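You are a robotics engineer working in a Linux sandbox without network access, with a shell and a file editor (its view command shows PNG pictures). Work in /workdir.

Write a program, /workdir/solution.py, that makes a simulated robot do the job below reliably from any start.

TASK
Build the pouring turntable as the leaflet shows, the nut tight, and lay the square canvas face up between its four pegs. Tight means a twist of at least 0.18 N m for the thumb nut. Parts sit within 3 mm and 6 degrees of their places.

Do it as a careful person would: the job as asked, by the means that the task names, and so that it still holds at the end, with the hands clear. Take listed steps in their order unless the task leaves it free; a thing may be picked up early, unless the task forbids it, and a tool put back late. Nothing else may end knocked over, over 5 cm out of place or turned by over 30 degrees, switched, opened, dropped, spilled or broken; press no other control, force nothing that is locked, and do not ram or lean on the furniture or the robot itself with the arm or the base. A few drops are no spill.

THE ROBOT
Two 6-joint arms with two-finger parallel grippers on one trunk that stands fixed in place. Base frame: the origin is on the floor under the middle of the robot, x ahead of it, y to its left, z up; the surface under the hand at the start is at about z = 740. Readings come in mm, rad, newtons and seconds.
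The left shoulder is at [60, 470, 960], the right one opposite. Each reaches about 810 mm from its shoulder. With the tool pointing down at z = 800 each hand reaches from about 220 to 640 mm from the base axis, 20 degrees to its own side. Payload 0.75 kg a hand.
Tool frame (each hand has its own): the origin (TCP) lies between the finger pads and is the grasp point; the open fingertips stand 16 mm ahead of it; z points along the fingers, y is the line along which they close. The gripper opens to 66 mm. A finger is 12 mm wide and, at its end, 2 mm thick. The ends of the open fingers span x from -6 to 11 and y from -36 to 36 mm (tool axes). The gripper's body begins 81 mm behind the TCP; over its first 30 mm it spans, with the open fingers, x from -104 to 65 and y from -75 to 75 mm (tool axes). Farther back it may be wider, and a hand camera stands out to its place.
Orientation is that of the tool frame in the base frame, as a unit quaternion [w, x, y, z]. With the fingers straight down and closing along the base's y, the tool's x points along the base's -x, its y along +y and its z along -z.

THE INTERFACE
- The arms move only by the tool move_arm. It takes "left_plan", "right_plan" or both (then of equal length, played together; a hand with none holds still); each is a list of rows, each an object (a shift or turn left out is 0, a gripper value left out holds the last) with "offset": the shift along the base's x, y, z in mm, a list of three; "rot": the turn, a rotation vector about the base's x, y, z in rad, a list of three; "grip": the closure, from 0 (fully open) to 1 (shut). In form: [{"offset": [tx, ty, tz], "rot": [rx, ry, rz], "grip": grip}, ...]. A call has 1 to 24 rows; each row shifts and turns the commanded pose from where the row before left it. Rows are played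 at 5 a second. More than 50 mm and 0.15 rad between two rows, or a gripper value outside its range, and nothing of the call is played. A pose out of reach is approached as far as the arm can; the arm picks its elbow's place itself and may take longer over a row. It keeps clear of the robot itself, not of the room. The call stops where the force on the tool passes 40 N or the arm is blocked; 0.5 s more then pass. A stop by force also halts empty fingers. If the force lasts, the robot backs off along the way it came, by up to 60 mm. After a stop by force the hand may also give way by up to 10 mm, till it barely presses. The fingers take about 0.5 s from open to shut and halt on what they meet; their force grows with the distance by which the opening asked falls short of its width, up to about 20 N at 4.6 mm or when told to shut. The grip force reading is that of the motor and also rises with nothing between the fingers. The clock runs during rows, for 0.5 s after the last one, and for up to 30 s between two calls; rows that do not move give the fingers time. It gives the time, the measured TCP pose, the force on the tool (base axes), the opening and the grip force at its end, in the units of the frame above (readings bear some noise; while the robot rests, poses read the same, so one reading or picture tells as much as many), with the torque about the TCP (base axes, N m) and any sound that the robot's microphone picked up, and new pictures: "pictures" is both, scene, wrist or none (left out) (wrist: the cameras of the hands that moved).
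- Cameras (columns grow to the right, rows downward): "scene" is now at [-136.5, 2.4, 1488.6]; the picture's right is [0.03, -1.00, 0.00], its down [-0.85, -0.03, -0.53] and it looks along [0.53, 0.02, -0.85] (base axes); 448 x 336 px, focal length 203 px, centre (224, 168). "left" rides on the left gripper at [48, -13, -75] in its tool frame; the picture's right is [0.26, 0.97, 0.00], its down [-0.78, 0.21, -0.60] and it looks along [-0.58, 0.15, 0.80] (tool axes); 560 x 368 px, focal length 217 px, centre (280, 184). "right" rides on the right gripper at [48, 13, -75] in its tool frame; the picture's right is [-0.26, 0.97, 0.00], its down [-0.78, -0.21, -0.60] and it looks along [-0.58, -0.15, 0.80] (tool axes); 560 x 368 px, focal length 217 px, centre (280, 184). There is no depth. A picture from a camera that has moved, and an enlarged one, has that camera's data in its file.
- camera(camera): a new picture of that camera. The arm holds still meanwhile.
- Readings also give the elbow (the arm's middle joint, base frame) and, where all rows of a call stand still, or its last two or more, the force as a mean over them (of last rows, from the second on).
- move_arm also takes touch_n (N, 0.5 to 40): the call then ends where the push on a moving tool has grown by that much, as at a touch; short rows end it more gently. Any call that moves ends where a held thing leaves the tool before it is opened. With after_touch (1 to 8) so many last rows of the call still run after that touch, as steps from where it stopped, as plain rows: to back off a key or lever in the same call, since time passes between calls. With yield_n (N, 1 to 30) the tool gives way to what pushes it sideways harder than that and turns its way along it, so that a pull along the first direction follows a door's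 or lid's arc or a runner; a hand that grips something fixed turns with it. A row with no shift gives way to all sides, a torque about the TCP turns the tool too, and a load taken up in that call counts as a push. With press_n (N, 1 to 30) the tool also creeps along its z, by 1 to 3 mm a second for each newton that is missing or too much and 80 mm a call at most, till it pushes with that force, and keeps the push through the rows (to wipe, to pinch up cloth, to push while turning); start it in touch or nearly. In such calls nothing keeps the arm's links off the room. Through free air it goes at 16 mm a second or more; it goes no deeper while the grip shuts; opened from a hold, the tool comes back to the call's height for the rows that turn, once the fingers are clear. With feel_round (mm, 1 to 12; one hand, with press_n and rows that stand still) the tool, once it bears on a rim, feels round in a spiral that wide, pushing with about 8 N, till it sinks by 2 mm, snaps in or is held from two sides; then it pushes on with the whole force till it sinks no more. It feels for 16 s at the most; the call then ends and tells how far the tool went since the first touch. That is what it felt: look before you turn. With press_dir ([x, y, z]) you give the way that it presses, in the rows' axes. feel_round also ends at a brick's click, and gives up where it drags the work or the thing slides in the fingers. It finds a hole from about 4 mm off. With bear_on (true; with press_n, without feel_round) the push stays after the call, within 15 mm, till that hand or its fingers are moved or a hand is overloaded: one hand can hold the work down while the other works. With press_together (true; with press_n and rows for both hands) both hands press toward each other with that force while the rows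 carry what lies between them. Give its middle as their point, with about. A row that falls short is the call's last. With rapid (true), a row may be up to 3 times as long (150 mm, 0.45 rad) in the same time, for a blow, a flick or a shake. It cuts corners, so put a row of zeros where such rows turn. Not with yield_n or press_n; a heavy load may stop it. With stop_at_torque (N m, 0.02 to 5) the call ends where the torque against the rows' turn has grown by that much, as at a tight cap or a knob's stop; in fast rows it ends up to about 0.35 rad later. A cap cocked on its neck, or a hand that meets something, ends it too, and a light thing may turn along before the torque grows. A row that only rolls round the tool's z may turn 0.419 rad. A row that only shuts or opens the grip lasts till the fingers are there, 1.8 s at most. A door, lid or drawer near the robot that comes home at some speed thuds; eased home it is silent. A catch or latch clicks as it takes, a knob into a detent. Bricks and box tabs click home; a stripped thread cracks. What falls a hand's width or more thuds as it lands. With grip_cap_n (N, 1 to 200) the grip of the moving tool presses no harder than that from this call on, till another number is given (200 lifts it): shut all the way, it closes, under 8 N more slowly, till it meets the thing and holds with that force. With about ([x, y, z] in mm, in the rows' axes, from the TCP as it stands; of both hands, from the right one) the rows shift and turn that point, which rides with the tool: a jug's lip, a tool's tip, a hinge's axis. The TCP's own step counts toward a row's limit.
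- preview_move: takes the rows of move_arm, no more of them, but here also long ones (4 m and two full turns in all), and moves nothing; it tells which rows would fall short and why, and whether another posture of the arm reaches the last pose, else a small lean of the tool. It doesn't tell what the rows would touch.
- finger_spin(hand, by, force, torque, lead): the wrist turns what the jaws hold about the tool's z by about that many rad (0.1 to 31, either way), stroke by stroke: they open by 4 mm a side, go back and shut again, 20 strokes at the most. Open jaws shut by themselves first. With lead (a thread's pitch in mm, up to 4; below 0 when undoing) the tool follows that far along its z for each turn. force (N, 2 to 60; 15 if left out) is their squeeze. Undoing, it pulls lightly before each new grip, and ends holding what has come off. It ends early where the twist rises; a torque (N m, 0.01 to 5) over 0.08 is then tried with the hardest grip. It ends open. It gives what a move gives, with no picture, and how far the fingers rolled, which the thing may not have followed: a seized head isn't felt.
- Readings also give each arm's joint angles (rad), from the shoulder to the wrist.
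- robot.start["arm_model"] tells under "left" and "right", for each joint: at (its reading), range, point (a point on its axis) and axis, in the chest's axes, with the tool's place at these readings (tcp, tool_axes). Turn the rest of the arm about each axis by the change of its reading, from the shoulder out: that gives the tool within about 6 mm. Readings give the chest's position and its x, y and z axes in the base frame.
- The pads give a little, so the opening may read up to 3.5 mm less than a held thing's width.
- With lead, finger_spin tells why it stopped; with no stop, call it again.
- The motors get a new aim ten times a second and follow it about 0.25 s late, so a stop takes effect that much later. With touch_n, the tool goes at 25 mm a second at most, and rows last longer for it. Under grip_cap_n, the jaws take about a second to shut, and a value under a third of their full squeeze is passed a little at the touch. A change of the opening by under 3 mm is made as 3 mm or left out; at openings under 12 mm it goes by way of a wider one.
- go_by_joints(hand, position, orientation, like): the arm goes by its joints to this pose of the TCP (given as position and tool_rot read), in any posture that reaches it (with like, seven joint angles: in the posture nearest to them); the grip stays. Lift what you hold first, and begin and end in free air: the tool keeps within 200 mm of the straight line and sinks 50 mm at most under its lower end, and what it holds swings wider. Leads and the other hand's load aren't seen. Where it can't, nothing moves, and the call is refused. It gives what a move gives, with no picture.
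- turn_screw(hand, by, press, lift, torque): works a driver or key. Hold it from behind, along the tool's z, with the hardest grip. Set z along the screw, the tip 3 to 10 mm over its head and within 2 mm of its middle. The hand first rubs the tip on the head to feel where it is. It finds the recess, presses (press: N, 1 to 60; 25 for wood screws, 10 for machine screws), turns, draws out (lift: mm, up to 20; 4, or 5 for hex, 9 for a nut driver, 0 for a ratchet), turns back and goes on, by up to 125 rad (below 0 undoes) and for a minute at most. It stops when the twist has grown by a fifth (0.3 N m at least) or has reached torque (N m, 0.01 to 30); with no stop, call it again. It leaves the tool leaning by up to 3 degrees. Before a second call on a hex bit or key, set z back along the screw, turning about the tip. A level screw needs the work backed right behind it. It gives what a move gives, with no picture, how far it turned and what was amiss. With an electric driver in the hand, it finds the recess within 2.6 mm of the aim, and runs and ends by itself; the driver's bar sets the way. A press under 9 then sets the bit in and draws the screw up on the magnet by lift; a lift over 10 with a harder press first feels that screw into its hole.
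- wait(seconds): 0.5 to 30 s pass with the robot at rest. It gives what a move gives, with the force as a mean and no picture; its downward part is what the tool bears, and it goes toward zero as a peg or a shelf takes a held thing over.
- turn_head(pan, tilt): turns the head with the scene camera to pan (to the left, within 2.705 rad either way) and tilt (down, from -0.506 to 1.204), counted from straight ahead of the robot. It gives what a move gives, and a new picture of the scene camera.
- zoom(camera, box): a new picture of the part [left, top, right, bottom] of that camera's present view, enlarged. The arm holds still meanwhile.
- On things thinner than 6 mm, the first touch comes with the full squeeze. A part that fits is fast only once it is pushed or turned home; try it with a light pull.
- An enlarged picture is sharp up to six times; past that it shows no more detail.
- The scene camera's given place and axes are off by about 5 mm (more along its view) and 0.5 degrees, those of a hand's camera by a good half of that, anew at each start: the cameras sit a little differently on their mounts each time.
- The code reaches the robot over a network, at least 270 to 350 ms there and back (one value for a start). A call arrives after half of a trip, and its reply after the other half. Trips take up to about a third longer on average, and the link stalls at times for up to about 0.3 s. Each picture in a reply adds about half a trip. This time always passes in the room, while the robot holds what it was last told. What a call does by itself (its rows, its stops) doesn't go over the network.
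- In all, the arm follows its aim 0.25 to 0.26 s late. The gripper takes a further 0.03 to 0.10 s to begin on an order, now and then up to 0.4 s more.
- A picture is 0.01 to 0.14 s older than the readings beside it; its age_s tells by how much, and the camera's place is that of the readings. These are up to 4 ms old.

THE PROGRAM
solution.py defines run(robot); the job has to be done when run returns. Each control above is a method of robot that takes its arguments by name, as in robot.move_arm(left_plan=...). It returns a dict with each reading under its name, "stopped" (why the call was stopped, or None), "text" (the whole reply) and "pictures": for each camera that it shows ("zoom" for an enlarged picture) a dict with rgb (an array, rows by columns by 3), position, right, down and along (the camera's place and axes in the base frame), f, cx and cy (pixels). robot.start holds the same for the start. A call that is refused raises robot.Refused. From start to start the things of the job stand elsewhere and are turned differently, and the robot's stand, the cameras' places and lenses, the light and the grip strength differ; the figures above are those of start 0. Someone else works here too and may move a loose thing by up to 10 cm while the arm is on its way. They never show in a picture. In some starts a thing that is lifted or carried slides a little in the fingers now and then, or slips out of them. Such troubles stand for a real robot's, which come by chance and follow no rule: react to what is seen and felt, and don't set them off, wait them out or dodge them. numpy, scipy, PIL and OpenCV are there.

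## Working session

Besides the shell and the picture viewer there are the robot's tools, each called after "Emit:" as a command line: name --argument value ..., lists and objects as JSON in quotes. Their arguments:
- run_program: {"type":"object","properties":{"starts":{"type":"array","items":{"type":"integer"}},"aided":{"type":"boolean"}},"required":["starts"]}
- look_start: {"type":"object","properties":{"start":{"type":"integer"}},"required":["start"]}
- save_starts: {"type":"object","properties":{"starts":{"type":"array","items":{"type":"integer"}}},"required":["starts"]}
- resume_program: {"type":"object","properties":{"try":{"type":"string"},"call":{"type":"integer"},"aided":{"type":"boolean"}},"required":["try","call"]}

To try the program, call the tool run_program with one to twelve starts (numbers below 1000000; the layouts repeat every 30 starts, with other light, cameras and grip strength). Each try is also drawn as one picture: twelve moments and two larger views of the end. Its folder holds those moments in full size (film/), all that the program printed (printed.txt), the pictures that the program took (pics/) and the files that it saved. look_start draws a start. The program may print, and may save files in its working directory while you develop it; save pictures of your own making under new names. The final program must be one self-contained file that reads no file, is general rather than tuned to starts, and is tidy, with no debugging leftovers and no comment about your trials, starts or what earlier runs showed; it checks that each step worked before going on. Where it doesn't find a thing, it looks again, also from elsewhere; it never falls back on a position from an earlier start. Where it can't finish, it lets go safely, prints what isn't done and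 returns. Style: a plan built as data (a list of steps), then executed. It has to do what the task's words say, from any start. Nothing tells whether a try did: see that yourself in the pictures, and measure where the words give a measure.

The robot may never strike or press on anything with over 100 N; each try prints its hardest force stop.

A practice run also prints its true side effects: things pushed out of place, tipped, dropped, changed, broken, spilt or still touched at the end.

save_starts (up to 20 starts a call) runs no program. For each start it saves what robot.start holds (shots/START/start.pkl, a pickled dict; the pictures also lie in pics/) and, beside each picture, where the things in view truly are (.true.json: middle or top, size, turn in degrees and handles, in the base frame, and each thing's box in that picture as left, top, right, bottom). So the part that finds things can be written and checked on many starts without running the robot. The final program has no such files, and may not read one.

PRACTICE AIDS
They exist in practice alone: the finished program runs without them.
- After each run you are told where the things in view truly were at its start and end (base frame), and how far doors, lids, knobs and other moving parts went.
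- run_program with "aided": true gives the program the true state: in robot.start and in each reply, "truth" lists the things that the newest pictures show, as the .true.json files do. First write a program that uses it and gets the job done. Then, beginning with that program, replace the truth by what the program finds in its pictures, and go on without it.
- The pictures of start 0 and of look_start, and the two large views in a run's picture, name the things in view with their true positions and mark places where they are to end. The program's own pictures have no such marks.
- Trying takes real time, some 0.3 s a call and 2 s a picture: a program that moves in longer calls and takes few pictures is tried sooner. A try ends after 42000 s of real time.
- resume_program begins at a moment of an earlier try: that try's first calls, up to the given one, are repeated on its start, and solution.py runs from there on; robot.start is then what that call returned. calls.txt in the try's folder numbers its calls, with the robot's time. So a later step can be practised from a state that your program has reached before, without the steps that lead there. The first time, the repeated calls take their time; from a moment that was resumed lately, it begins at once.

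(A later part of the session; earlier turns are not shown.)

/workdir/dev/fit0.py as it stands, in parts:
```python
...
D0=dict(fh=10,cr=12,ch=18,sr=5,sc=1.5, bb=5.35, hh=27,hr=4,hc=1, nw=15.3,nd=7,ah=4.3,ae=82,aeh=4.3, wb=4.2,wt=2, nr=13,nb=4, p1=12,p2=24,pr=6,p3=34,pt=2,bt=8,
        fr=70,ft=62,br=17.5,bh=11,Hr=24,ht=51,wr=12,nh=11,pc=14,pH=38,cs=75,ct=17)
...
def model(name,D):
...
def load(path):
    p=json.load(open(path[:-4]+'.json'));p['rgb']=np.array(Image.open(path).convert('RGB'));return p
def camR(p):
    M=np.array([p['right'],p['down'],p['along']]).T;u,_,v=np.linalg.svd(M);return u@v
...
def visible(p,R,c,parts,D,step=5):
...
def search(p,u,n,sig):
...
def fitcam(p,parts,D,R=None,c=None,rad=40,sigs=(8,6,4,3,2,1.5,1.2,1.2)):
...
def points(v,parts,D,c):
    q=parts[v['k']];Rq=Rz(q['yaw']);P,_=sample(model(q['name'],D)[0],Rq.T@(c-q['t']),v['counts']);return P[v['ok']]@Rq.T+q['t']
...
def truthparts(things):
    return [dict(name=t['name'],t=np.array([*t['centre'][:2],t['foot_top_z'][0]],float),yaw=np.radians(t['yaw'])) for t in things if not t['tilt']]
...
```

Emit:
run_program --starts '[1,2,3,9]' --aided true

```text
start 1: the program ran to its end; ended at 311 s after 246 calls; force stops 0; side effects: none; picture: runs/007_start1/film.png
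truly, at the start (base frame, mm): spindle foot middle [344.0, -26.0, 771.0], turned -52.0 degrees; thrust bearing middle [523.0, -56.0, 745.0], turned -89.0 degrees; turntable hub middle [344.0, 352.0, 765.0], turned -14.0 degrees; blue cross arm middle [320.0, -379.0, 747.0], turned -89.0 degrees; pink cross arm middle [247.0, -329.0, 747.0], turned -87.0 degrees; steel washer middle [555.0, -243.0, 757.0], turned -82.0 degrees; canvas peg middle [385.0, -186.0, 763.0], turned -86.0 degrees; canvas peg middle [388.0, -240.0, 763.0], turned -86.0 degrees; canvas peg middle [392.0, -295.0, 763.0], turned -86.0 degrees; canvas peg middle [396.0, -350.0, 763.0], turned -86.0 degrees; square blank canvas middle [337.0, 189.0, 788.0], turned -84.0 degrees; thumb nut middle [563.0, -297.0, 753.0], turned -82.0 degrees; peg block middle [390.0, -268.0, 748.0], turned -86.0 degrees; canvas stand block middle [337.0, 189.0, 760.0], turned -84.0 degrees; washer board middle [559.0, -273.0, 748.0], turned -82.0 degrees; leaflet middle [664.0, 65.0, 873.0], turned -91.0 degrees
truly, at the end (base frame, mm): spindle foot middle [344.0, -26.0, 771.0], turned -52.0 degrees; thrust bearing middle [523.0, -56.0, 745.0], turned -89.0 degrees; turntable hub middle [344.0, 352.0, 765.0], turned -14.0 degrees; blue cross arm middle [320.0, -379.0, 747.0], turned -89.0 degrees; pink cross arm middle [247.0, -329.0, 747.0], turned -87.0 degrees; canvas peg middle [385.0, -186.0, 763.0], turned -86.0 degrees; canvas peg middle [388.0, -240.0, 763.0], turned -86.0 degrees; canvas peg middle [392.0, -295.0, 763.0], turned -86.0 degrees; canvas peg middle [396.0, -350.0, 763.0], turned -86.0 degrees; square blank canvas middle [337.0, 189.0, 788.0], turned -84.0 degrees; thumb nut middle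 [563.0, -297.0, 753.0], turned -82.0 degrees; peg block middle [390.0, -268.0, 748.0], turned -86.0 degrees; canvas stand block middle [337.0, 189.0, 760.0], turned -84.0 degrees; washer board middle [559.0, -273.0, 748.0], turned -82.0 degrees
7, 8.0, -2.6]
goto right [ 3.5 -4.7  5.4] [-2.4 -0.6  0. ] None [-2.5, -6.7, 2.2]
goto right [ 1.1  0.4 -8.2] [-0.6  0.5 -0.5] None [0.5, 1.8, -4.4]
0.3 46.1 0.0
0.6 25.9 0.0
0.85 10.1 0.0
1 0.0 17.2
0 65.5 0.1
goto right [ 3.8  4.8 11.3] [ 1.4 -0.3 -0.5] None [5.5, 1.3, 1.9]
goto left [-1.8  5.4  3.5] [ 0.2  0.1 -0.1] None [-5.6, 3.8, -0.7]
goto left [-1.7 -0.5 -4.1] [ 0.1 -0.5  0.6] None [-6.1, 6.0, 0.4]
goto left [ 4.  -3.5 -1.3] [ 1.1  0.2 -0.5] None [3.2, -6.3, -1.0]
goto left [-5.1  0.8  3.6] [-0.2  0.8  0.2] None [-6.8, 4.3, 0.9]
goto left [ 2.5 -1.9 -2.8] [ 0.1  1.8 -0.3] None [5.2, -3.9, -2.1]
goto left [-0.2  5.3  2.9] [ 0.5 -0.9 -0.4] None [-3.5, 4.5, 0.5]
goto left [ 2.5 -2.1  0.7] [ 0.7 -0.2  0. ] None [-0.6, 2.4, 2.8]
goto left [-5.1 -0.9 -7. ] [0.6 1.2 0.6] None [-0.6, -1.1, -4.5]
goto left [ 0.2 -2.1  7.3] [-1.7  0.4  0.3] None [-6.7, 2.0, 0.0]
goto left [ 3.6  1.  -0.8] [ 0.5  0.2 -0.2] None [5.7, -0.8, -2.3]
goto left [-4.1  1.9  0.4] [-0.6 -0.1  1.1] None [-5.4, 2.9, 1.0]
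goto left [ 3.4 -3.5 -0.9] [-0.1 -0.1 -0.3] None [0.9, 0.1, -0.1]
goto left [-3.1  4.4 -1.1] [ 0.6  0.3 -0.3] None [-5.5, 2.6, 0.1]
goto left [-0.3 -0.6  0.1] [-0.4  0.3  1. ] None [-5.8, 3.3, -0.5]
goto left [ 2.4  3.4 -3.9] [ 1.4  0.2 -1.2] None [-8.1, 8.3, 0.1]
goto left [-55.5 144.3  34.8] [  1.8   5.8 -29. ] None [-5.5, 5.2, -0.2]
goto left [  2.7  70.5 -24.8] [ 1.8 13.5 -9.5] None [-2.4, 4.6, 1.3]
goto left [  5.3 125.8  37.5] [  2.7  23.9 -17.2] None [0.6, -0.5, -0.8]
goto left [-39.1  82.7   1.6] [ 9.7  3.5 26.8] None [-0.5, 1.6, -0.6]
goto left [-32.6  51.9 -29.6] [ 1.5 -5.9 26.8] None [-3.0, 3.3, 1.3]
goto left [-65.5 104.1  40.6] [  3.5 -11.3  53.4] None [0.1, -1.3, -0.1]
goto left [-66.   91.8  23.9] [ 13.2 -13.5 -23.4] None [-2.7, 3.1, 1.9]
goto left [-45.8  25.8 -13. ] [12.   4.  50.1] None [2.0, -3.6, -3.7]
goto left [2.1 2.3 1.8] [ 0.3  0.3 -0.9] None [7.7, -11.5, -0.2]
goto left [ 1.1 -0.3  6.8] [-0.1 -1.   0.1] None [2.8, -9.8, -3.3]
goto left [-0.  -2.5  2. ] [-0.5  1.3  0.8] None [3.6, -7.6, -3.0]
goto left [-2.6  0.9  5.2] [ 2.8 -1.  -0.6] None [-6.5, 12.5, -0.4]
goto left [-1.2 -0.2  0.4] [1.5 2.2 0.9] None [-6.4, 9.0, 0.6]
goto left [ 0.2  1.  -0.7] [ 2.8  0.4 -0.9] None [-10.1, 13.2, -0.3]
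goto left [  4.4   1.9 -12.4] [0.5 1.7 1.3] None [10.4, -15.9, -0.5]
goto left [ 1.3  2.1 -8.7] [0.3 0.9 0.7] None [-3.5, 4.8, -2.4]
0.3 46.1 0.1
0.6 25.9 0.0
0.85 10.1 0.1
1 0.0 17.6
0 65.5 0.2
goto left [ 1.8 -6.7 11. ] [-1.1  0.1 -0.3] None [5.5, -3.0, 1.2]

start 2: the program ran to its end; ended at 301 s after 244 calls; force stops 0; side effects: none; picture: runs/007_start2/film.png
truly, at the start (base frame, mm): spindle foot middle [515.0, 95.0, 771.0], turned -102.0 degrees; thrust bearing middle [390.0, 299.0, 745.0], turned 8.0 degrees; turntable hub middle [310.0, 244.0, 765.0], turned -131.0 degrees; blue cross arm middle [369.0, -142.0, 747.0], turned -90.0 degrees; pink cross arm middle [296.0, -191.0, 747.0], turned -92.0 degrees; steel washer middle [610.0, -69.0, 757.0], turned -101.0 degrees; canvas peg middle [456.0, -74.0, 763.0], turned -96.0 degrees; canvas peg middle [450.0, -129.0, 763.0], turned -96.0 degrees; canvas peg middle [444.0, -183.0, 763.0], turned -96.0 degrees; canvas peg middle [456.0, -376.0, 759.0], turned -152.0 degrees; square blank canvas middle [520.0, 285.0, 788.0], turned -96.0 degrees; thumb nut middle [599.0, -123.0, 753.0], turned -101.0 degrees; peg block middle [447.0, -156.0, 748.0], turned -96.0 degrees; canvas stand block middle [520.0, 285.0, 760.0], turned -96.0 degrees; washer board middle [604.0, -98.0, 748.0], turned -101.0 degrees
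truly, at the end (base frame, mm): spindle foot middle [515.0, 95.0, 771.0], turned -102.0 degrees; thrust bearing middle [390.0, 299.0, 745.0], turned 8.0 degrees; turntable hub middle [310.0, 244.0, 765.0], turned -131.0 degrees; blue cross arm middle [369.0, -142.0, 747.0], turned -90.0 degrees; pink cross arm middle [296.0, -191.0, 747.0], turned -92.0 degrees; canvas peg middle [456.0, -74.0, 763.0], turned -96.0 degrees; canvas peg middle [450.0, -129.0, 763.0], turned -96.0 degrees; canvas peg middle [444.0, -183.0, 763.0], turned -96.0 degrees; canvas peg middle [456.0, -376.0, 759.0], turned -152.0 degrees; square blank canvas middle [520.0, 285.0, 788.0], turned -96.0 degrees; canvas stand block middle [520.0, 285.0, 760.0], turned -96.0 degrees; peg block middle [447.0, -156.0, 748.0], turned -96.0 degrees
, -4.0, 2.0]
goto right [ -1.6  -1.6 -16.9] [-0.9  0.7 -0. ] None [10.9, 14.5, -2.4]
goto right [  8.5 -44.    2.9] [ 5.1 -0.7 28.6] None [0.9, 1.2, 0.5]
goto right [-37.1 -26.3 -30.2] [ 15.1 -15.8 -11.3] None [3.2, 3.6, -1.2]
goto right [-50.  -42.1 -20.6] [ 10.8 -24.   24.9] None [-0.5, -1.3, -0.3]
goto right [ -6.8  -1.4 -52.5] [  2.4 -20.9  26.9] None [-2.3, -4.1, 2.3]
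0.3 46.0 0.0
0.6 26.0 0.1
0.85 9.9 0.1
1 0.0 23.2
0 66.0 0.1
goto right [ 7.   0.5 12.5] [ 0.2 -0.9 -0.5] None [6.3, 2.7, 2.2]
goto left [-4.1  3.6 -2.1] [ 0.3  0.1 -0. ] None [-7.0, 3.6, -0.3]
goto left [ 0.2  1.4 -1.7] [-0.3  0.3 -0.2] None [-10.6, 5.8, -0.5]
goto left [ 2.9 -6.3 -0.9] [-0.7  1.2 -0.3] None [8.1, -3.3, -2.6]
goto left [-5.   6.4  1.8] [-0.2 -0.4  0.3] None [-6.6, 3.8, -0.7]
goto left [-0.3 -2.1 -0.8] [ 0.2  0.1 -0.8] None [-9.8, 5.8, 0.1]
goto left [ 1.4 -1.  -6.4] [-0.   0.9  0.4] None [10.1, -3.3, -2.9]
goto left [-0.8  2.6  6. ] [ 1.3 -0.7 -0.5] None [-9.1, 4.1, -0.3]
goto left [ 6.2 -2.5 -1.1] [0.  0.3 0.5] None [6.9, -4.7, -1.5]
goto left [-1.1  1.7  5.1] [-0.2 -0.4 -0.2] None [5.3, -4.3, -0.5]
goto left [-3.8  1.5  0.5] [-0.5  0.2 -0.1] None [-4.1, 6.1, -0.2]
goto left [-2.3 -1.1 -0. ] [ 0.2 -0.4 -0.7] None [-5.8, 4.7, -0.3]
goto left [ 4.3 -1.1 -2.7] [0.1 0.5 0.7] None [5.0, -4.9, -0.6]
goto left [-0.9 -3.9  2.9] [-0.6  0.2 -0.8] None [4.9, -4.0, -0.9]
goto left [-2.2  6.3 -1. ] [ 0.1 -0.4  0.5] None [-4.7, 4.0, -0.7]
goto left [ 1.4 -8.2  6.6] [-0.5  0.  -0.6] None [1.8, -1.7, 3.8]
goto left [-2.8  6.6 -7.1] [-0.2  0.4  1.2] None [-6.3, 5.0, 1.1]
goto left [ 3.2 -4.2 -0.8] [ 0.8  0.2 -1. ] None [6.4, -2.9, -2.8]
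goto left [-2.8  2.3  1.4] [ 0.5 -0.6 -0.3] None [-8.2, 3.1, 1.3]
goto left [ 5.1  0.1 -0.4] [0.3 0.5 0.2] None [6.0, -0.7, -2.1]
goto left [-6.  -2.8  0.4] [-1.   0.3  0.2] None [-5.1, -0.2, 1.7]
goto left [-0.3  3.7 -3. ] [ 0.4  0.2 -0. ] None [-5.8, 3.9, -0.4]
goto left [ 0.9 -0.  -4. ] [ 0.5  0.5 -0.4] None [-13.0, 11.0, -0.5]
goto left [ 1.4  2.9 -1.1] [1.8 0.4 0. ] None [-12.8, 14.0, -0.8]
goto left [-17.  -13.    2.4] [ 1.  -4.2 18.8] None [-10.8, 7.7, -0.2]
goto left [ 3.4 -1.1 -3.3] [ 0.1  0.6 -0.2] None [8.7, -6.4, -3.1]
goto left [-7.9 24.  -0.5] [-10.3  -6.1  -0.9] None [-7.6, 5.9, -0.1]
goto left [-0.6 -1.9 -3.5] [1.2 0.1 0.3] None [7.5, -7.1, -1.3]
goto left [ 1.7 -0.5  0.1] [ 0.9 -0.6 -0.2] None [-9.5, 8.1, -1.0]
0.3 46.0 0.0
0.6 26.0 0.0
0.85 9.9 0.0
1 0.0 23.3
0 65.8 0.1
goto left [ 4.1 -4.6  4.9] [-0.2 -0.3  0.7] None [6.2, -3.2, 1.4]

start 3: the program ran to its end; ended at 311 s after 245 calls; force stops 0; side effects: none; picture: runs/007_start3/film.png
truly, at the start (base frame, mm): spindle foot middle [507.0, 0.0, 771.0], turned -178.0 degrees; thrust bearing middle [593.0, 180.0, 745.0], turned -141.0 degrees; turntable hub middle [275.0, 92.0, 765.0], turned -22.0 degrees; blue cross arm middle [312.0, -251.0, 747.0], turned 91.0 degrees; pink cross arm middle [253.0, -190.0, 747.0], turned -88.0 degrees; steel washer middle [561.0, -141.0, 757.0], turned -122.0 degrees; canvas peg middle [388.0, -108.0, 763.0], turned -90.0 degrees; canvas peg middle [388.0, -163.0, 763.0], turned -90.0 degrees; canvas peg middle [388.0, -218.0, 763.0], turned -90.0 degrees; canvas peg middle [508.0, -278.0, 759.0], turned 54.0 degrees; square blank canvas middle [419.0, 258.0, 788.0], turned -79.0 degrees; thumb nut middle [548.0, -204.0,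 753.0], turned -61.0 degrees; canvas stand block middle [419.0, 258.0, 760.0], turned -79.0 degrees; peg block middle [388.0, -190.0, 748.0], turned -90.0 degrees; washer board middle [545.0, -167.0, 748.0], turned -122.0 degrees; leaflet middle [759.0, 111.0, 873.0], turned -87.0 degrees
truly, at the end (base frame, mm): spindle foot middle [507.0, 0.0, 771.0], turned -178.0 degrees; thrust bearing middle [593.0, 180.0, 745.0], turned -141.0 degrees; turntable hub middle [275.0, 92.0, 765.0], turned -22.0 degrees; blue cross arm middle [312.0, -251.0, 747.0], turned 91.0 degrees; pink cross arm middle [253.0, -190.0, 747.0], turned -88.0 degrees; canvas peg middle [388.0, -108.0, 763.0], turned -90.0 degrees; canvas peg middle [388.0, -163.0, 763.0], turned -90.0 degrees; canvas peg middle [388.0, -218.0, 763.0], turned -90.0 degrees; canvas peg middle [508.0, -278.0, 759.0], turned 54.0 degrees; square blank canvas middle [419.0, 258.0, 788.0], turned -79.0 degrees; thumb nut middle [548.0, -204.0, 753.0], turned -61.0 degrees; canvas stand block middle [419.0, 258.0, 760.0], turned -79.0 degrees; peg block middle [388.0, -190.0, 748.0], turned -90.0 degrees; washer board middle [545.0, -167.0, 748.0], turned -122.0 degrees
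t [-53.7 -15.9 -13.3] [   9.7  -14.3 -101.9] None [-1.9, -1.9, -3.0]
goto right [-57.7 -23.3  -4.7] [  12.9  -19.8 -105.7] None [-2.8, -3.4, 1.0]
goto right [-69.9 -23.    2.4] [   4.4  -22.9 -110.7] None [-0.6, -0.7, -1.0]
goto right [ -2.1  -4.6 -33.2] [ -3.7  -2.3 -11.1] None [0.1, -0.5, -2.9]
0.3 46.0 0.2
0.6 26.1 0.1
0.85 10.1 0.0
1 0.0 25.6
0 65.9 0.1
goto right [4.9 2.6 1.9] [0.8 0.1 0. ] None [6.4, 3.7, 1.6]
goto left [-2.6  4.4 -0.8] [-0.6  0.4  1.1] None [-6.1, 4.1, -0.5]
goto left [-0.1  0.2 -1.9] [-0.4  0.7  0.1] None [-8.2, 5.9, 0.2]
goto left [ 2.7  0.  -5.2] [ 1.6  0.6 -0.8] None [8.8, -3.7, -2.5]
goto left [-1.   1.6  6.4] [ 1.4 -0.6 -0.2] None [-3.8, 6.7, 1.6]
goto left [-3.8 -5.2 -0.6] [-0.5  1.9  0.1] None [-7.4, 1.2, 0.8]
goto left [ 3.1  4.  -1. ] [ 1.3  0.4 -0.7] None [-7.5, 5.6, -1.0]
goto left [ 1.  -1.1 -3. ] [1.3 0.7 0. ] None [6.3, -4.0, -2.5]
goto left [-0.4  2.7  3.1] [-0.7 -0.   0.8] None [-4.7, 6.2, 0.5]
goto left [ 0.6 -0.2 -0.8] [-0.2  0.4  0.4] None [-5.3, 7.1, -0.1]
goto left [ 0.8 -1.  -6.1] [ 1.6  0.1 -1.1] None [3.1, -3.0, -1.8]
goto left [-2.7 -0.6  5.4] [-0.3 -0.8  0.5] None [-3.5, 7.0, 0.5]
goto left [ 1.8 -0.9 -5.5] [1.  0.4 0.5] None [4.9, -7.3, -1.7]
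goto left [ 2.7  1.9 -0.5] [-0.1  1.5  0.2] None [4.2, -7.2, -1.6]
goto left [-3.9 -0.4  5.5] [-0.2 -0.8 -1.7] None [-4.6, 8.0, 0.2]
goto left [-0.8 -1.1 -1.3] [-0.2  1.3  1.4] None [-7.1, 7.0, -0.4]
goto left [ 0.6  1.1 -1.5] [-0.3  1.4 -0. ] None [-11.6, 5.5, 1.0]
goto left [-1.8 -2.6 -7.5] [ 2.3  1.4 -1.5] None [11.0, -6.1, -1.8]
goto left [ 2.4  5.1 -3.1] [-0.9  2.5  1.1] None [13.0, -6.9, -1.9]
goto left [-0.4 -0.6  9.4] [ 1.7 -0.4 -1.1] None [-9.3, 9.1, 0.3]
goto left [-3.5 -3.  -4.5] [-0.4  1.2  0.5] None [-4.9, 3.2, -2.1]
goto left [2.5 4.2 4.6] [ 2.  -0.1  0.4] None [-9.0, 9.5, 0.8]
goto left [ 2.1  0.8 -2.9] [0.1 0.1 0.9] None [-12.5, 11.9, -0.8]
goto left [12.2 58.1  0. ] [  5.2 -11.3  15.4] None [-6.6, 5.8, -0.1]
goto left [ 24.1 105.2   9.7] [ -3.3   3.5 -43. ] None [9.5, -7.7, -2.0]
goto left [ 0.5 -0.   4.3] [-0.8  1.7  0.5] None [7.8, -9.0, -2.2]
goto left [-18.8  22.5  11.7] [ -3.7  -6.3 -12. ] None [-9.1, 12.0, -0.9]
goto left [-48.2  17.  -14. ] [ -9.8 -23.1  34.4] None [-5.6, 6.3, 0.0]
goto left [ -2.8  -2.6 -13. ] [0.5 2.4 0.2] None [11.3, -11.4, -2.3]
goto left [ 4.8  4.1 -8.6] [  0.2  -2.9 -22. ] None [-4.7, 5.8, 1.3]
0.3 46.0 0.1
0.6 26.1 0.1
0.85 10.1 0.1
1 0.0 25.6
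0 65.5 0.0
goto left [ 0.1 -4.5 10.3] [-0.2 -1.   0.2] None [5.2, -2.8, 1.4]

start 9: the program ran to its end; ended at 282 s after 244 calls; force stops 0; side effects: none; picture: runs/007_start9/film.png
truly, at the start (base frame, mm): spindle foot middle [462.0, 21.0, 771.0], turned 62.0 degrees; thrust bearing middle [404.0, 161.0, 745.0], turned -53.0 degrees; turntable hub middle [309.0, 249.0, 765.0], turned 4.0 degrees; blue cross arm middle [313.0, -167.0, 747.0], turned -89.0 degrees; pink cross arm middle [259.0, -175.0, 747.0], turned -92.0 degrees; steel washer middle [542.0, -134.0, 757.0], turned -89.0 degrees; canvas peg middle [415.0, -133.0, 763.0], turned -95.0 degrees; canvas peg middle [410.0, -187.0, 763.0], turned -95.0 degrees; canvas peg middle [404.0, -242.0, 763.0], turned -95.0 degrees; canvas peg middle [458.0, -371.0, 759.0], turned -109.0 degrees; square blank canvas middle [463.0, 273.0, 788.0], turned -113.0 degrees; thumb nut middle [543.0, -203.0, 753.0], turned -44.0 degrees; peg block middle [407.0, -215.0, 748.0], turned -95.0 degrees; washer board middle [542.0, -164.0, 748.0], turned -89.0 degrees; canvas stand block middle [463.0, 273.0, 760.0], turned -113.0 degrees
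truly, at the end (base frame, mm): spindle foot middle [462.0, 21.0, 771.0], turned 62.0 degrees; thrust bearing middle [404.0, 161.0, 745.0], turned -53.0 degrees; turntable hub middle [309.0, 249.0, 765.0], turned 4.0 degrees; blue cross arm middle [313.0, -167.0, 747.0], turned -89.0 degrees; pink cross arm middle [259.0, -175.0, 747.0], turned -92.0 degrees; canvas peg middle [415.0, -133.0, 763.0], turned -95.0 degrees; canvas peg middle [410.0, -187.0, 763.0], turned -95.0 degrees; canvas peg middle [404.0, -242.0, 763.0], turned -95.0 degrees; canvas peg middle [458.0, -371.0, 759.0], turned -109.0 degrees; square blank canvas middle [463.0, 273.0, 788.0], turned -113.0 degrees; thumb nut middle [543.0, -203.0, 753.0], turned -44.0 degrees; canvas stand block middle [463.0, 273.0, 760.0], turned -113.0 degrees; peg block middle [407.0, -215.0, 748.0], turned -95.0 degrees; washer board middle [542.0, -164.0, 748.0], turned -89.0 degrees
0.2] None [-10.1, -9.9, -0.8]
goto right [ 15.9 -35.8  -0.3] [-0.8  0.4 50.1] None [-4.0, -8.1, 1.1]
goto right [-31.2   0.3   9.9] [ -4.  -24.8  13.8] None [2.6, 1.1, 1.1]
goto right [-23.3 -21.4  21.3] [  4.7 -14.1  36.6] None [-4.3, -5.3, 2.0]
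goto right [-2.6  0.7 -8.8] [-0.3  1.7 -1. ] None [7.3, 10.3, -3.0]
goto right [-10.2 -50.5  -6.7] [ 2.2 -9.3 57.3] None [-2.6, -5.3, 1.7]
goto right [ -7.2  -1.5 -24.9] [-2.9 -8.2 13.5] None [-6.1, -8.5, 0.3]
0.3 46.1 0.0
0.6 26.0 0.1
0.85 9.9 0.1
1 0.0 19.7
0 65.9 0.0
goto right [5.1 1.8 5.5] [ 0.5 -0.3 -0.6] None [4.9, 2.4, 1.8]
goto left [-3.8  4.6 -2.6] [0.1 0.2 0.3] None [-6.0, 3.6, -0.3]
goto left [ 1.5 -0.1 -0.5] [-0.1 -0.1 -0.4] None [-7.0, 4.7, 1.2]
goto left [ 1.9 -1.6 -4. ] [ 1.4  0.4 -0. ] None [6.4, -4.4, -1.7]
goto left [-4.5 -1.1  4.4] [-1.  -0.   0.6] None [-8.4, 3.6, 0.5]
goto left [ 3.7  0.3 -3.3] [ 0.5 -0.1 -0.1] None [5.9, -5.8, -2.5]
goto left [-2.6  4.6 -5.1] [ 1.2  0.3 -0.2] None [0.2, 1.0, -4.3]
goto left [-0.5 -3.5  9. ] [-1.2 -0.6  0.3] None [-5.8, 5.5, -0.5]
goto left [ 2.7 -1.9  0.1] [-0.3  1.   0.4] None [0.2, -1.5, -0.2]
goto left [1.  0.2 3.4] [-0.1  0.4  0.1] None [5.6, -2.4, -1.4]
goto left [-4.3  1.8 -1.4] [ 0.6 -0.9 -0.7] None [-5.0, 3.9, 0.7]
goto left [ 4.9 -1.4 -3. ] [-0.   0.3  0.2] None [6.5, -3.9, -1.1]
goto left [-5.4  1.4 -3.1] [0.2 0.6 0.3] None [0.0, -0.4, -5.5]
goto left [ 6.4 -1.5  3.4] [-0.7  0.4  0.3] None [5.5, -5.0, -1.1]
goto left [-2.3 -1.6  4.6] [-0.3 -0.1 -0.8] None [0.1, -1.8, 2.8]
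goto left [-2.3  6.  -5.5] [0.1 0.1 0.8] None [-7.8, 7.0, 1.0]
goto left [ 2.2 -1.2 -7.5] [ 1.8  0.5 -0.6] None [7.8, -8.7, -1.8]
goto left [-2.6 -2.7  3. ] [-0.3  0.5 -0. ] None [6.0, -7.3, -2.8]
goto left [-1.8  1.8 -0.3] [-0.6  2.3  0.1] None [-2.1, 2.0, -3.2]
goto left [ 3.7  2.  -2.9] [ 2.2 -0.1 -0.1] None [1.4, -0.6, -3.5]
goto left [ 1.2 -0.2  8.4] [ 1.9 -1.2  0.2] None [-3.3, 8.2, -0.2]
goto left [-3.4 -1.8 -3.2] [0.5 2.5 0.4] None [-7.3, 6.3, 1.1]
goto left [ 0.7 -0.2 -2.6] [-0.2  0.3 -0.6] None [-10.9, 12.2, -1.3]
goto left [ 3.1  2.1 -0.1] [ 2.2 -0.   0.3] None [4.7, -5.4, 2.0]
goto left [-4.1 -3.  -9. ] [ 0.8  1.6 -0.3] None [5.7, -11.4, -2.5]
goto left [-32.4   1.9   6.1] [  1.7 -11.  -10.7] None [0.7, -1.8, 1.5]
goto left [-1.4  4.1 -9.5] [0.6 1.5 0.6] None [6.8, -9.5, -3.0]
goto left [ 1.6 -3.1  6. ] [-0.2 -0.6  0.5] None [-9.4, 12.5, -2.1]
0.3 46.1 0.1
0.6 26.0 0.0
0.85 9.9 0.0
1 0.0 19.7
0 65.9 0.1
goto left [ 4.5 -4.4  6. ] [-0.8 -0.1  0.1] None [5.8, -1.7, 1.8]
```

```bash
cd /workdir && cat > dev/t2.py <<'E'
import sys;sys.path.insert(0,'dev')
from fit0 import *
import fit0
def things(log):
    seen={}
    for _,_,r in log:
        for t in r.get('truth') or []: seen[(t['name'],tuple(t['centre']))]=t
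    return list(seen.values())
def dataset(run):
    log=pickle.load(open(f'runs/{run}/log.pkl','rb'));parts=truthparts(things(log));S=[];last=None
    for name,kw,r in log:
        if 'left_position' in r: last=r
        if name=='camera': S.append(dict(h=kw['camera'],r={k:v for k,v in last.items() if k not in('pictures','truth','text')},pics=[r['pictures'][kw['camera']]]))
        if name=='zoom': S[-1]['pics'].append(r['pictures']['zoom'])
    return parts,S,log[0][2]
if __name__=='__main__':
  D=dict(D0)
  for run in sys.argv[1:]:
    parts,S,start=dataset(run)
    prev={}
    for s in S:
        p=s['pics'][0];p['dark']=30
        R0=camR(p);c0=np.array(p['position'])
        if s['h'] in prev: R0=prev[s['h']]@R0
        R,c,q,C=fitcam(p,parts,D,R0,c0,rad=30)
        if C is not None: R,c,q,C=fitcam(p,parts,D,R,c,0)
        s.update(R=R,c=c,q=q,C=C)
        if q>.55 and np.sqrt(np.diag(C))[3:].max()<.006: prev[s['h']]=R@camR(p).T
        for p in s['pics']:
            p.pop('im',0);p.pop('fm',0)
    pickle.dump((parts,S,{k:v for k,v in start.items() if k!='pictures'}),open(f'dev/ds_{run}.pkl','wb'))
    print(run,np.round([s['q'] for s in S],2))
E
(python3 dev/t2.py 005_start0 007_start1 007_start2 & python3 dev/t2.py 007_start3 007_start9; wait) 2>&1 | tr -s ' \n' ' '
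```

```text
005_start0 [0.57 0.52 0.61 0.78 0.91 0.83 0.73 0.54] 007_start1 [0.75 0.76 0.75 0.73 0.75 0.69 0.77 0.74 0.74 0.44 0.75 0.76 0.7 0.73 0.73 0.7 0.74 0.72 0.7 0.71 0.73 0.63 0.69 0.62 0.58 0.63 0.56 0.59 0.62 0.6 0.59 0.61 0.58 0.55 0.53 0.75 0.71 0.7 0.73 0.75 0.82 0.85 0.72 0.75 0.87 0.8 0.84 0.73 0.82 0.83 0.79 0.85 0.81 0.76 0.75 0.75 0.74 0.74 0.6 0.6 0.67 0.63 0.69 0.67 0.68 0.66 0.66 0.67 0.67 0.67 0.66 0.67 0.66 0.71 0.68 0.69 0.72 0.69 0.69 0.68] 007_start2 [0.7 0.71 0.71 0.76 0.68 0.72 0.73 0.72 0.72 0.73 0.72 0.7 0.76 0.78 0.76 0.79 0.79 0.78 0.67 0.69 0.62 0.64 0.65 0.64 0.64 0.64 0.65 0.64 0.67 0.66 0.64 0.65 0.63 0.64 0.64 0.64 0.65 0.66 0.69 0.64 0.76 0.85 0.81 0.81 0.85 0.73 0.76 0.64 0.7 0.75 0.73 0.75 0.65 0.66 0.69 0.71 0.76 0.81 0.59 0.6 0.57 0.53 0.64 0.59 0.61 0.6 0.59 0.61 0.6 0.6 0.6 0.6 0.6 0.59 0.6 0.59 0.69 0.69 0.68 0.7 ] 007_start3 [0.66 0.74 0.68 0.72 0.69 0.74 0.7 0.76 0.72 0.61 0.73 0.75 0.75 0.75 0.76 0.76 0.74 0.74 0.66 0.68 0.67 0.67 0.66 0.67 0.68 0.67 0.67 0.67 0.67 0.67 0.68 0.67 0.67 0.66 0.67 0.69 0.67 0.6 0.67 0.67 0.77 0.89 0.87 0.89 0.9 0.84 0.65 0.69 0.76 0.75 0.66 0.69 0.63 0.87 0.83 0.77 0.84 0.85 0.66 0.75 0.62 0.66 0.67 0.55 0.56 0.56 0.55 0.56 0.56 0.54 0.56 0.54 0.54 0.56 0.57 0.67 0.69 0.63 0.63 0.66] 007_start9 [0.7 0.73 0.75 0.68 0.7 0.7 0.68 0.74 0.71 0.71 0.72 0.67 0.73 0.71 0.69 0.72 0.72 0.71 0.59 0.63 0.65 0.64 0.55 0.65 0.62 0.64 0.61 0.64 0.63 0.64 0.64 0.61 0.65 0.64 0.64 0.65 0.64 0.66 0.65 0.64 0.81 0.83 0.83 0.81 0.77 0.51 0.82 0.82 0.74 0.79 0.79 0.76 0.69 0.66 0.79 0.83 0.72 0.7 0.57 0.68 0.75 0.63 0.74 0.58 0.62 0.6 0.59 0.6 0.61 0.6 0.6 0.59 0.6 0.59 0.59 0.71 0.71 0.72 0.73 0.71] 
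```

```bash
cd /workdir && cat > dev/t3.py <<'E'
import sys;sys.path.insert(0,'dev')
from fit0 import *
runs=['005_start0','007_start1','007_start2','007_start3','007_start9']
DS=[pickle.load(open(f'dev/ds_{r}.pkl','rb')) for r in runs]
D=dict(D0);D.update(ch=20,fh=12);keys=list(D);fixed=dict(fr=.05,cs=.05,ft=.3,ht=.3,pH=.3,ct=.3,bh=.3,nh=.3,wt=.3,br=.3,Hr=.3,pc=.3,wr=.3)
dep={}
for n in {q['name'] for d in DS for q in d[0]}:
    dep[n]=[k for k in keys if model(n,{**D,k:D[k]+1})[0]!=model(n,D)[0]]
for parts,S,_ in DS:
    for q in parts: q['t0']=q['t'].copy();q['y0']=q['yaw']
for it,sig in enumerate((3,2.5,2,1.5,1.2,1.2)):
    n=len(keys)+sum(3*len(d[0]) for d in DS);H=np.zeros((n,n));b=np.zeros(n);off=len(keys);store=[];rs=[]
    for i,k in enumerate(keys):
        s=fixed.get(k,3);H[i,i]+=1/s**2;b[i]+=(D0[k]-D[k])/s**2
    for parts,S,_ in DS:
        for j,q in enumerate(parts):
            o=off+3*j;w=np.array([1/.3**2,1/.3**2,1/.005**2]);H[range(o,o+3),range(o,o+3)]+=w;b[o:o+3]+=w*np.r_[(q['t0']-q['t'])[:2],q['y0']-q['yaw']]
        for s in S:
            if s['C'] is None: continue
            R,c=s['R'],s['c'];Js=[];ws=[];ds=[]
            for p in s['pics']:
                p['dark']=30
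                for v in visible(p,R,c,parts,D):
                    q=parts[v['k']];X=points(v,parts,D,c);d,w=search(p,v['u'],v['n'],sig*(1.5 if p['f']>300 else 1));Y=(X-c)@R;nn=v['n']
                    g=(np.c_[nn,-(nn*Y[:,:2]).sum(1)/Y[:,2]]*p['f']/Y[:,2:])@R.T
                    J=np.zeros((len(X),6+n));J[:,:6]=-np.c_[g,np.cross(X-c,g)];o=6+off+3*v['k']
                    J[:,o:o+2]=g[:,:2];J[:,o+2]=np.cross(X-q['t'],g)[:,2]
                    for k in dep[q['name']]: J[:,6+keys.index(k)]=((points(v,parts,{**D,k:D[k]+.01},c)-X)*g).sum(1)/.01
                    Js.append(J);ws.append(w**2/1.5**2);ds.append(d)
                p.pop('im',0);p.pop('fm',0)
            if not Js: s['C']=None;continue
            J=np.vstack(Js);w=np.concatenate(ws);d=np.concatenate(ds);A=J.T@(J*w[:,None]);g=J.T@(w*d)
            A[:6,:6]+=np.diag([1/15**2]*3+[1/.06**2]*3);Ci=np.linalg.inv(A[:6,:6]);s['C']=Ci;s['q']=np.sqrt(w).mean()*1.5
            H+=A[6:,6:]-A[6:,:6]@Ci@A[:6,6:];b+=g[6:]-A[6:,:6]@Ci@g[:6];store.append((s,Ci,A[:6,6:],g[:6]));rs.append(np.sqrt((w*d*d).sum()/w.sum()))
        off+=3*len(parts)
    x=np.linalg.solve(H,b);off=len(keys)
    for i,k in enumerate(keys): D[k]+=x[i]*1.3
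    for parts,S,_ in DS:
        for j,q in enumerate(parts): q['t'][:2]+=x[off+3*j:off+3*j+2];q['yaw']+=x[off+3*j+2]
        off+=3*len(parts)
    for s,Ci,B,g in store:
        y=Ci@(g-B@x);s['c']=s['c']+y[:3];s['R']=Rot.from_rotvec(y[3:]).as_matrix()@s['R']
    if it in(0,3,4,5): print(it,np.median(rs).round(3),{k:round(float(v),2) for k,v in D.items()},flush=True)
pickle.dump((D,DS),open('dev/ba.pkl','wb'))
E
time python3 dev/t3.py | tr -d "':"
```

```text
0 0.702 {fh 11.45, cr 11.31, ch 23.61, sr 4.87, sc 1.26, bb 5.25, hh 28.0, hr 3.97, hc 0.95, nw 15.65, nd 7.47, ah 4.56, ae 81.78, aeh 4.24, wb 4.32, wt 2.19, nr 13.7, nb 4.31, p1 12.07, p2 23.9, pr 5.89, p3 34.35, pt 1.95, bt 7.53, fr 69.4, ft 62.22, br 17.49, bh 11.5, Hr 23.81, ht 51.09, wr 12.03, nh 11.16, pc 13.83, pH 38.66, cs 75.09, ct 16.77}
3 0.345 {fh 11.34, cr 11.61, ch 23.87, sr 4.94, sc 1.47, bb 5.28, hh 27.81, hr 4.0, hc 0.99, nw 15.59, nd 7.37, ah 4.51, ae 81.82, aeh 4.28, wb 4.3, wt 2.05, nr 13.72, nb 4.27, p1 12.03, p2 23.9, pr 5.91, p3 34.23, pt 2.01, bt 7.52, fr 69.56, ft 62.45, br 17.5, bh 11.28, Hr 23.85, ht 51.11, wr 12.02, nh 11.01, pc 13.86, pH 38.33, cs 75.07, ct 16.77}
4 0.295 {fh 11.08, cr 11.7, ch 23.93, sr 4.96, sc 1.5, bb 5.28, hh 27.76, hr 4.0, hc 1.0, nw 15.59, nd 7.37, ah 4.51, ae 81.82, aeh 4.28, wb 4.31, wt 2.01, nr 13.72, nb 4.27, p1 12.03, p2 23.89, pr 5.91, p3 34.22, pt 2.0, bt 7.47, fr 69.64, ft 62.41, br 17.5, bh 11.22, Hr 23.87, ht 51.13, wr 12.02, nh 11.0, pc 13.86, pH 38.3, cs 75.06, ct 16.73}
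5 0.284 {fh 10.95, cr 11.76, ch 23.97, sr 4.96, sc 1.5, bb 5.28, hh 27.74, hr 4.0, hc 1.0, nw 15.59, nd 7.37, ah 4.51, ae 81.82, aeh 4.28, wb 4.31, wt 1.99, nr 13.72, nb 4.27, p1 12.03, p2 23.89, pr 5.91, p3 34.22, pt 2.0, bt 7.44, fr 69.69, ft 62.36, br 17.5, bh 11.2, Hr 23.87, ht 51.13, wr 12.02, nh 10.99, pc 13.86, pH 38.31, cs 75.05, ct 16.72}
real	1m3.390s
user	2m3.784s
sys	0m1.346s
```

```bash
cd /workdir && cat > dev/t4.py <<'E'
import sys;sys.path.insert(0,'dev')
from fit0 import *
np.set_printoptions(linewidth=200,suppress=True,precision=2)
D,DS=pickle.load(open('dev/ba.pkl','rb'))
def qmat(q): return Rot.from_quat([q[1],q[2],q[3],q[0]]).as_matrix()
J=[0,1,3,4,5,6]
def fk(m,q):
    R=np.eye(3);t=np.zeros(3);ax=[];pt=[]
    for j in J:
        a=R@m['axis'][j];a/=np.linalg.norm(a);p=R@m['point'][j]+t;ax.append(a);pt.append(p+[0,0,960])
        Q=Rot.from_rotvec(a*(q[j]-m['at'][j])).as_matrix();R=Q@R;t=Q@(t-p)+p
    return R@m['tcp']+t+[0,0,960],R@np.array(m['tool_axes']).T,np.array(ax),np.array(pt)
rows=[]
for ri,(parts,S,st) in enumerate(DS):
  for h in('right','left'):
    e=[]
    for i,s in enumerate(S):
        if s['h']!=h or s['C'] is None: continue
        r=s['r'];p,R,ax,pt=fk(st['arm_model'][h],r[h+'_joint angles'])
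        e.append(np.r_[p-r[h+'_position'],np.degrees(Rot.from_matrix(R@qmat(r[h+'_tool_rot']).T).as_rotvec())])
        pic=s['pics'][0];c0=np.array(pic['position']);R0=camR(pic)
        rows.append(dict(run=ri,h=h,i=i,q=np.array(r[h+'_joint angles'])[J],ax=ax,pt=pt,c0=c0,Rt=R,tcp=p,y=np.r_[s['c']-c0,Rot.from_matrix(s['R']@R0.T).as_rotvec()],C=s['C'],qual=s['q'],F=np.array(r[h+'_force']),T=np.array(r[h+'_torque']),mount=np.r_[R.T@(c0-p),np.degrees(Rot.from_matrix(R.T@R0).as_rotvec())]))
    if e: print(ri,h,'fk-read',np.mean(e,0),np.std(e,0),'mount',np.mean([r['mount'] for r in rows if r['run']==ri and r['h']==h],0))
pickle.dump(rows,open('dev/rows.pkl','wb'))
for r in rows:
    if r['run']==2 and r['h']=='right': print(r['i'],r['q'],r['y'][:3],np.degrees(r['y'][3:]),np.degrees(np.sqrt(np.diag(r['C']))[3:]).max().round(2))
print(DS[0][2]['arm_model']['right']['point'],DS[1][2]['arm_model']['right']['point'],DS[2][2]['arm_model']['left']['point'],DS[2][2]['chest position'])
E
python3 dev/t4.py
```

```text
0 left fk-read [ 0.1  -0.02  0.09 -0.01 -0.   -0.  ] [0.24 0.26 0.19 0.06 0.05 0.06] mount [ 47.84 -12.93 -74.12 -31.14 -23.98  72.37]
1 right fk-read [-0.01  0.03  0.02 -0.    0.    0.01] [0.3  0.3  0.3  0.06 0.07 0.07] mount [ 48.3   12.23 -75.88 -25.6  -33.35 100.83]
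1 left fk-read [ 0.11  0.   -0.11 -0.    0.02  0.  ] [0.3  0.27 0.35 0.07 0.06 0.07] mount [ 47.76 -12.36 -74.36 -31.08 -23.99  72.47]
2 right fk-read [ 0.07 -0.11 -0.1  -0.01  0.02 -0.01] [0.37 0.28 0.41 0.07 0.07 0.07] mount [ 48.02  12.09 -75.93 -25.71 -33.4  100.7 ]
2 left fk-read [-0.02  0.13 -0.03  0.02 -0.   -0.  ] [0.3  0.28 0.33 0.06 0.06 0.06] mount [ 48.39 -11.96 -74.26 -31.23 -24.01  72.37]
3 right fk-read [-0.07  0.14  0.05  0.   -0.02  0.01] [0.22 0.25 0.39 0.07 0.06 0.07] mount [ 47.77  13.28 -76.04 -25.74 -33.38 100.8 ]
3 left fk-read [ 0.09  0.06 -0.01 -0.    0.    0.01] [0.25 0.28 0.35 0.08 0.07 0.08] mount [ 48.66 -13.35 -74.26 -31.21 -23.98  72.45]
4 right fk-read [ 0.02 -0.16 -0.13 -0.02  0.02 -0.  ] [0.28 0.24 0.33 0.06 0.06 0.06] mount [ 47.41  12.4  -76.17 -25.75 -33.33 100.88]
4 left fk-read [-0.05  0.02 -0.05  0.02 -0.01  0.01] [0.29 0.26 0.37 0.07 0.06 0.06] mount [ 48.57 -11.99 -74.35 -31.18 -23.97  72.51]
0 [ 0.49  0.04  2.28  0.5   0.48 -0.67] [-1.27 -7.73  2.41] [ 3.23  0.96 -4.08] 0.11
1 [ 0.73  0.59  1.36 -0.15  1.24 -0.81] [ 1.18 -9.74 -0.08] [ 3.97  3.14 -2.3 ] 0.1
2 [0.67 0.7  1.27 0.07 1.25 0.53] [-2.13 -5.64  7.56] [ 4.19  2.3  -2.49] 0.1
3 [ 0.87  0.27  2.07 -0.42  0.53  1.06] [-4.62 -6.28  2.82] [ 2.62  2.4  -3.8 ] 0.13
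4 [ 0.77  0.86  1.   -0.14  1.54 -0.09] [-0.51 -8.86  4.29] [ 4.1   3.37 -1.93] 0.13
5 [0.66 0.64 1.32 0.05 1.26 0.27] [-1.96 -6.3   6.09] [ 4.17  2.35 -2.52] 0.15
6 [ 0.74  1.18  0.24 -0.09  1.7   1.3 ] [-1.29 -3.85  8.23] [4.06 2.92 0.09] 0.11
7 [ 0.71  1.19  0.26 -0.01  1.71  1.12] [-1.36 -5.61  9.17] [ 4.29  2.73 -0.13] 0.09
8 [ 0.71  1.2   0.23 -0.01  1.74  0.92] [-0.39 -6.03  9.06] [4.28 2.68 0.17] 0.07
9 [ 0.81  1.23  0.28 -0.31  1.59  1.13] [-3.47 -5.49  4.21] [ 3.73  3.41 -0.44] 0.15
10 [ 0.8   1.24  0.27 -0.26  1.63  1.09] [-2.98 -5.27  5.19] [ 3.84  3.33 -0.33] 0.14
11 [ 0.61  0.58  1.45 -0.01  0.76  0.  ] [-2.16 -9.5   3.15] [ 3.7   1.89 -2.77] 0.28
12 [0.77 0.38 1.78 0.16 0.9  1.08] [-0.77 -2.24  9.68] [ 3.36  2.33 -3.44] 0.14
13 [ 0.71  0.31  1.86  0.12  0.89 -0.97] [ 0.77 -8.75  1.9 ] [ 3.56  2.42 -3.29] 0.12
14 [ 0.9   0.42  1.79 -0.17  0.89  0.64] [-4.57 -5.28  5.16] [ 2.98  2.89 -3.33] 0.09
15 [ 1.24  0.43  1.73 -0.53  1.1   1.66] [-7.72 -5.79  1.97] [ 1.79  3.9  -2.84] 0.27
16 [ 1.16  0.25  2.01 -0.47  0.75  1.76] [-5.69 -4.59  3.09] [ 1.91  3.22 -3.44] 0.28
17 [ 0.74  0.45  1.6   0.06  1.18 -0.94] [ 1.21 -8.13  1.44] [ 3.86  2.8  -2.81] 0.3
18 [0.8  1.12 0.26 0.12 1.8  0.02] [  2.54 -10.52   6.37] [4.13 3.14 0.04] 0.11
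19 [0.81 1.14 0.23 0.11 1.78 0.08] [ 3.53 -9.39  6.71] [4.05 3.15 0.3 ] 0.12
20 [ 0.92  0.95  0.83 -0.06  0.99  0.18] [  0.55 -10.43   3.64] [ 3.29  3.29 -1.66] 0.1
21 [ 0.99  1.2   0.27 -0.2   1.36  0.48] [-0.4  -9.49  3.52] [ 3.03  3.7  -0.26] 0.17
22 [ 0.99  1.2   0.28 -0.2   1.36  0.48] [-0.68 -9.67  3.68] [ 3.04  3.72 -0.35] 0.16
23 [ 0.99  1.2   0.28 -0.2   1.36  0.48] [-0.68 -9.68  3.59] [ 3.04  3.71 -0.35] 0.17
24 [ 0.99  1.2   0.29 -0.2   1.35  0.49] [-0.84 -9.88  3.58] [ 3.03  3.71 -0.37] 0.16
25 [ 0.99  1.2   0.26 -0.21  1.36  0.49] [-0.42 -9.43  3.4 ] [ 3.01  3.68 -0.22] 0.18
26 [ 0.99  1.2   0.26 -0.21  1.37  0.49] [-0.06 -8.78  3.41] [ 3.01  3.68 -0.19] 0.17
27 [ 1.    1.2   0.26 -0.21  1.36  0.49] [-0.22 -9.02  3.39] [ 2.99  3.71 -0.2 ] 0.18
28 [ 1.    1.19  0.25 -0.21  1.38  0.49] [ 0.59 -7.71  3.71] [2.92 3.68 0.05] 0.17
29 [ 0.99  1.19  0.26 -0.2   1.37  0.48] [-0.48 -9.51  3.33] [ 3.03  3.61 -0.16] 0.18
30 [ 0.99  1.2   0.24 -0.21  1.4   0.52] [-0.23 -8.83 -1.64] [2.11 4.25 0.11] 0.16
31 [ 0.99  1.14  0.35 -0.22  1.33  0.55] [ -1.4  -10.11   3.11] [ 3.01  3.66 -0.32] 0.17
32 [ 0.99  1.18  0.28 -0.22  1.38  0.54] [-1.14 -9.52  3.47] [ 3.01  3.73 -0.31] 0.17
33 [ 0.99  1.18  0.29 -0.22  1.38  0.54] [-1.21 -9.64  3.46] [ 3.03  3.71 -0.3 ] 0.16
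34 [ 1.    1.2   0.24 -0.22  1.41  0.53] [ 0.22 -8.06  3.8 ] [ 2.95  3.73 -0.04] 0.17
35 [ 1.    1.2   0.23 -0.21  1.42  0.53] [ 0.82 -7.19  4.37] [2.9  3.75 0.08] 0.18
36 [ 1.    1.2   0.23 -0.22  1.42  0.54] [ 0.94 -6.94  4.29] [2.9  3.73 0.12] 0.17
37 [ 1.    1.2   0.23 -0.21  1.42  0.53] [ 1.03 -6.89  4.03] [2.91 3.72 0.19] 0.17
38 [ 1.    1.22  0.21 -0.21  1.43  0.53] [ 0.9  -7.14  4.07] [2.93 3.69 0.15] 0.15
39 [ 1.    1.21  0.22 -0.21  1.42  0.53] [ 0.6  -7.09  4.01] [2.95 3.69 0.13] 0.16
[[60.0, -470.0, -48.0], [60.0, -470.0, 0.0], [60.0, -470.0, 0.0], [136.4, -404.5, 288.8], [286.2, -275.9, 256.6], [361.1, -211.7, 240.6], [359.2, -213.1, 135.8]] [[60.0, -470.0, -48.0], [60.0, -470.0, 0.0], [60.0, -470.0, 0.0], [52.8, -474.2, 305.7], [221.2, -374.8, 263.5], [305.3, -325.1, 242.4], [303.7, -326.1, 137.6]] [[60.0, 470.0, -48.0], [60.0, 470.0, 0.0], [60.0, 470.0, 0.0], [166.3, 326.4, 248.3], [284.9, 166.4, 229.5], [344.1, 86.4, 220.2], [342.6, 88.3, 115.5]] [0.1, -0.1, 960.1]
```

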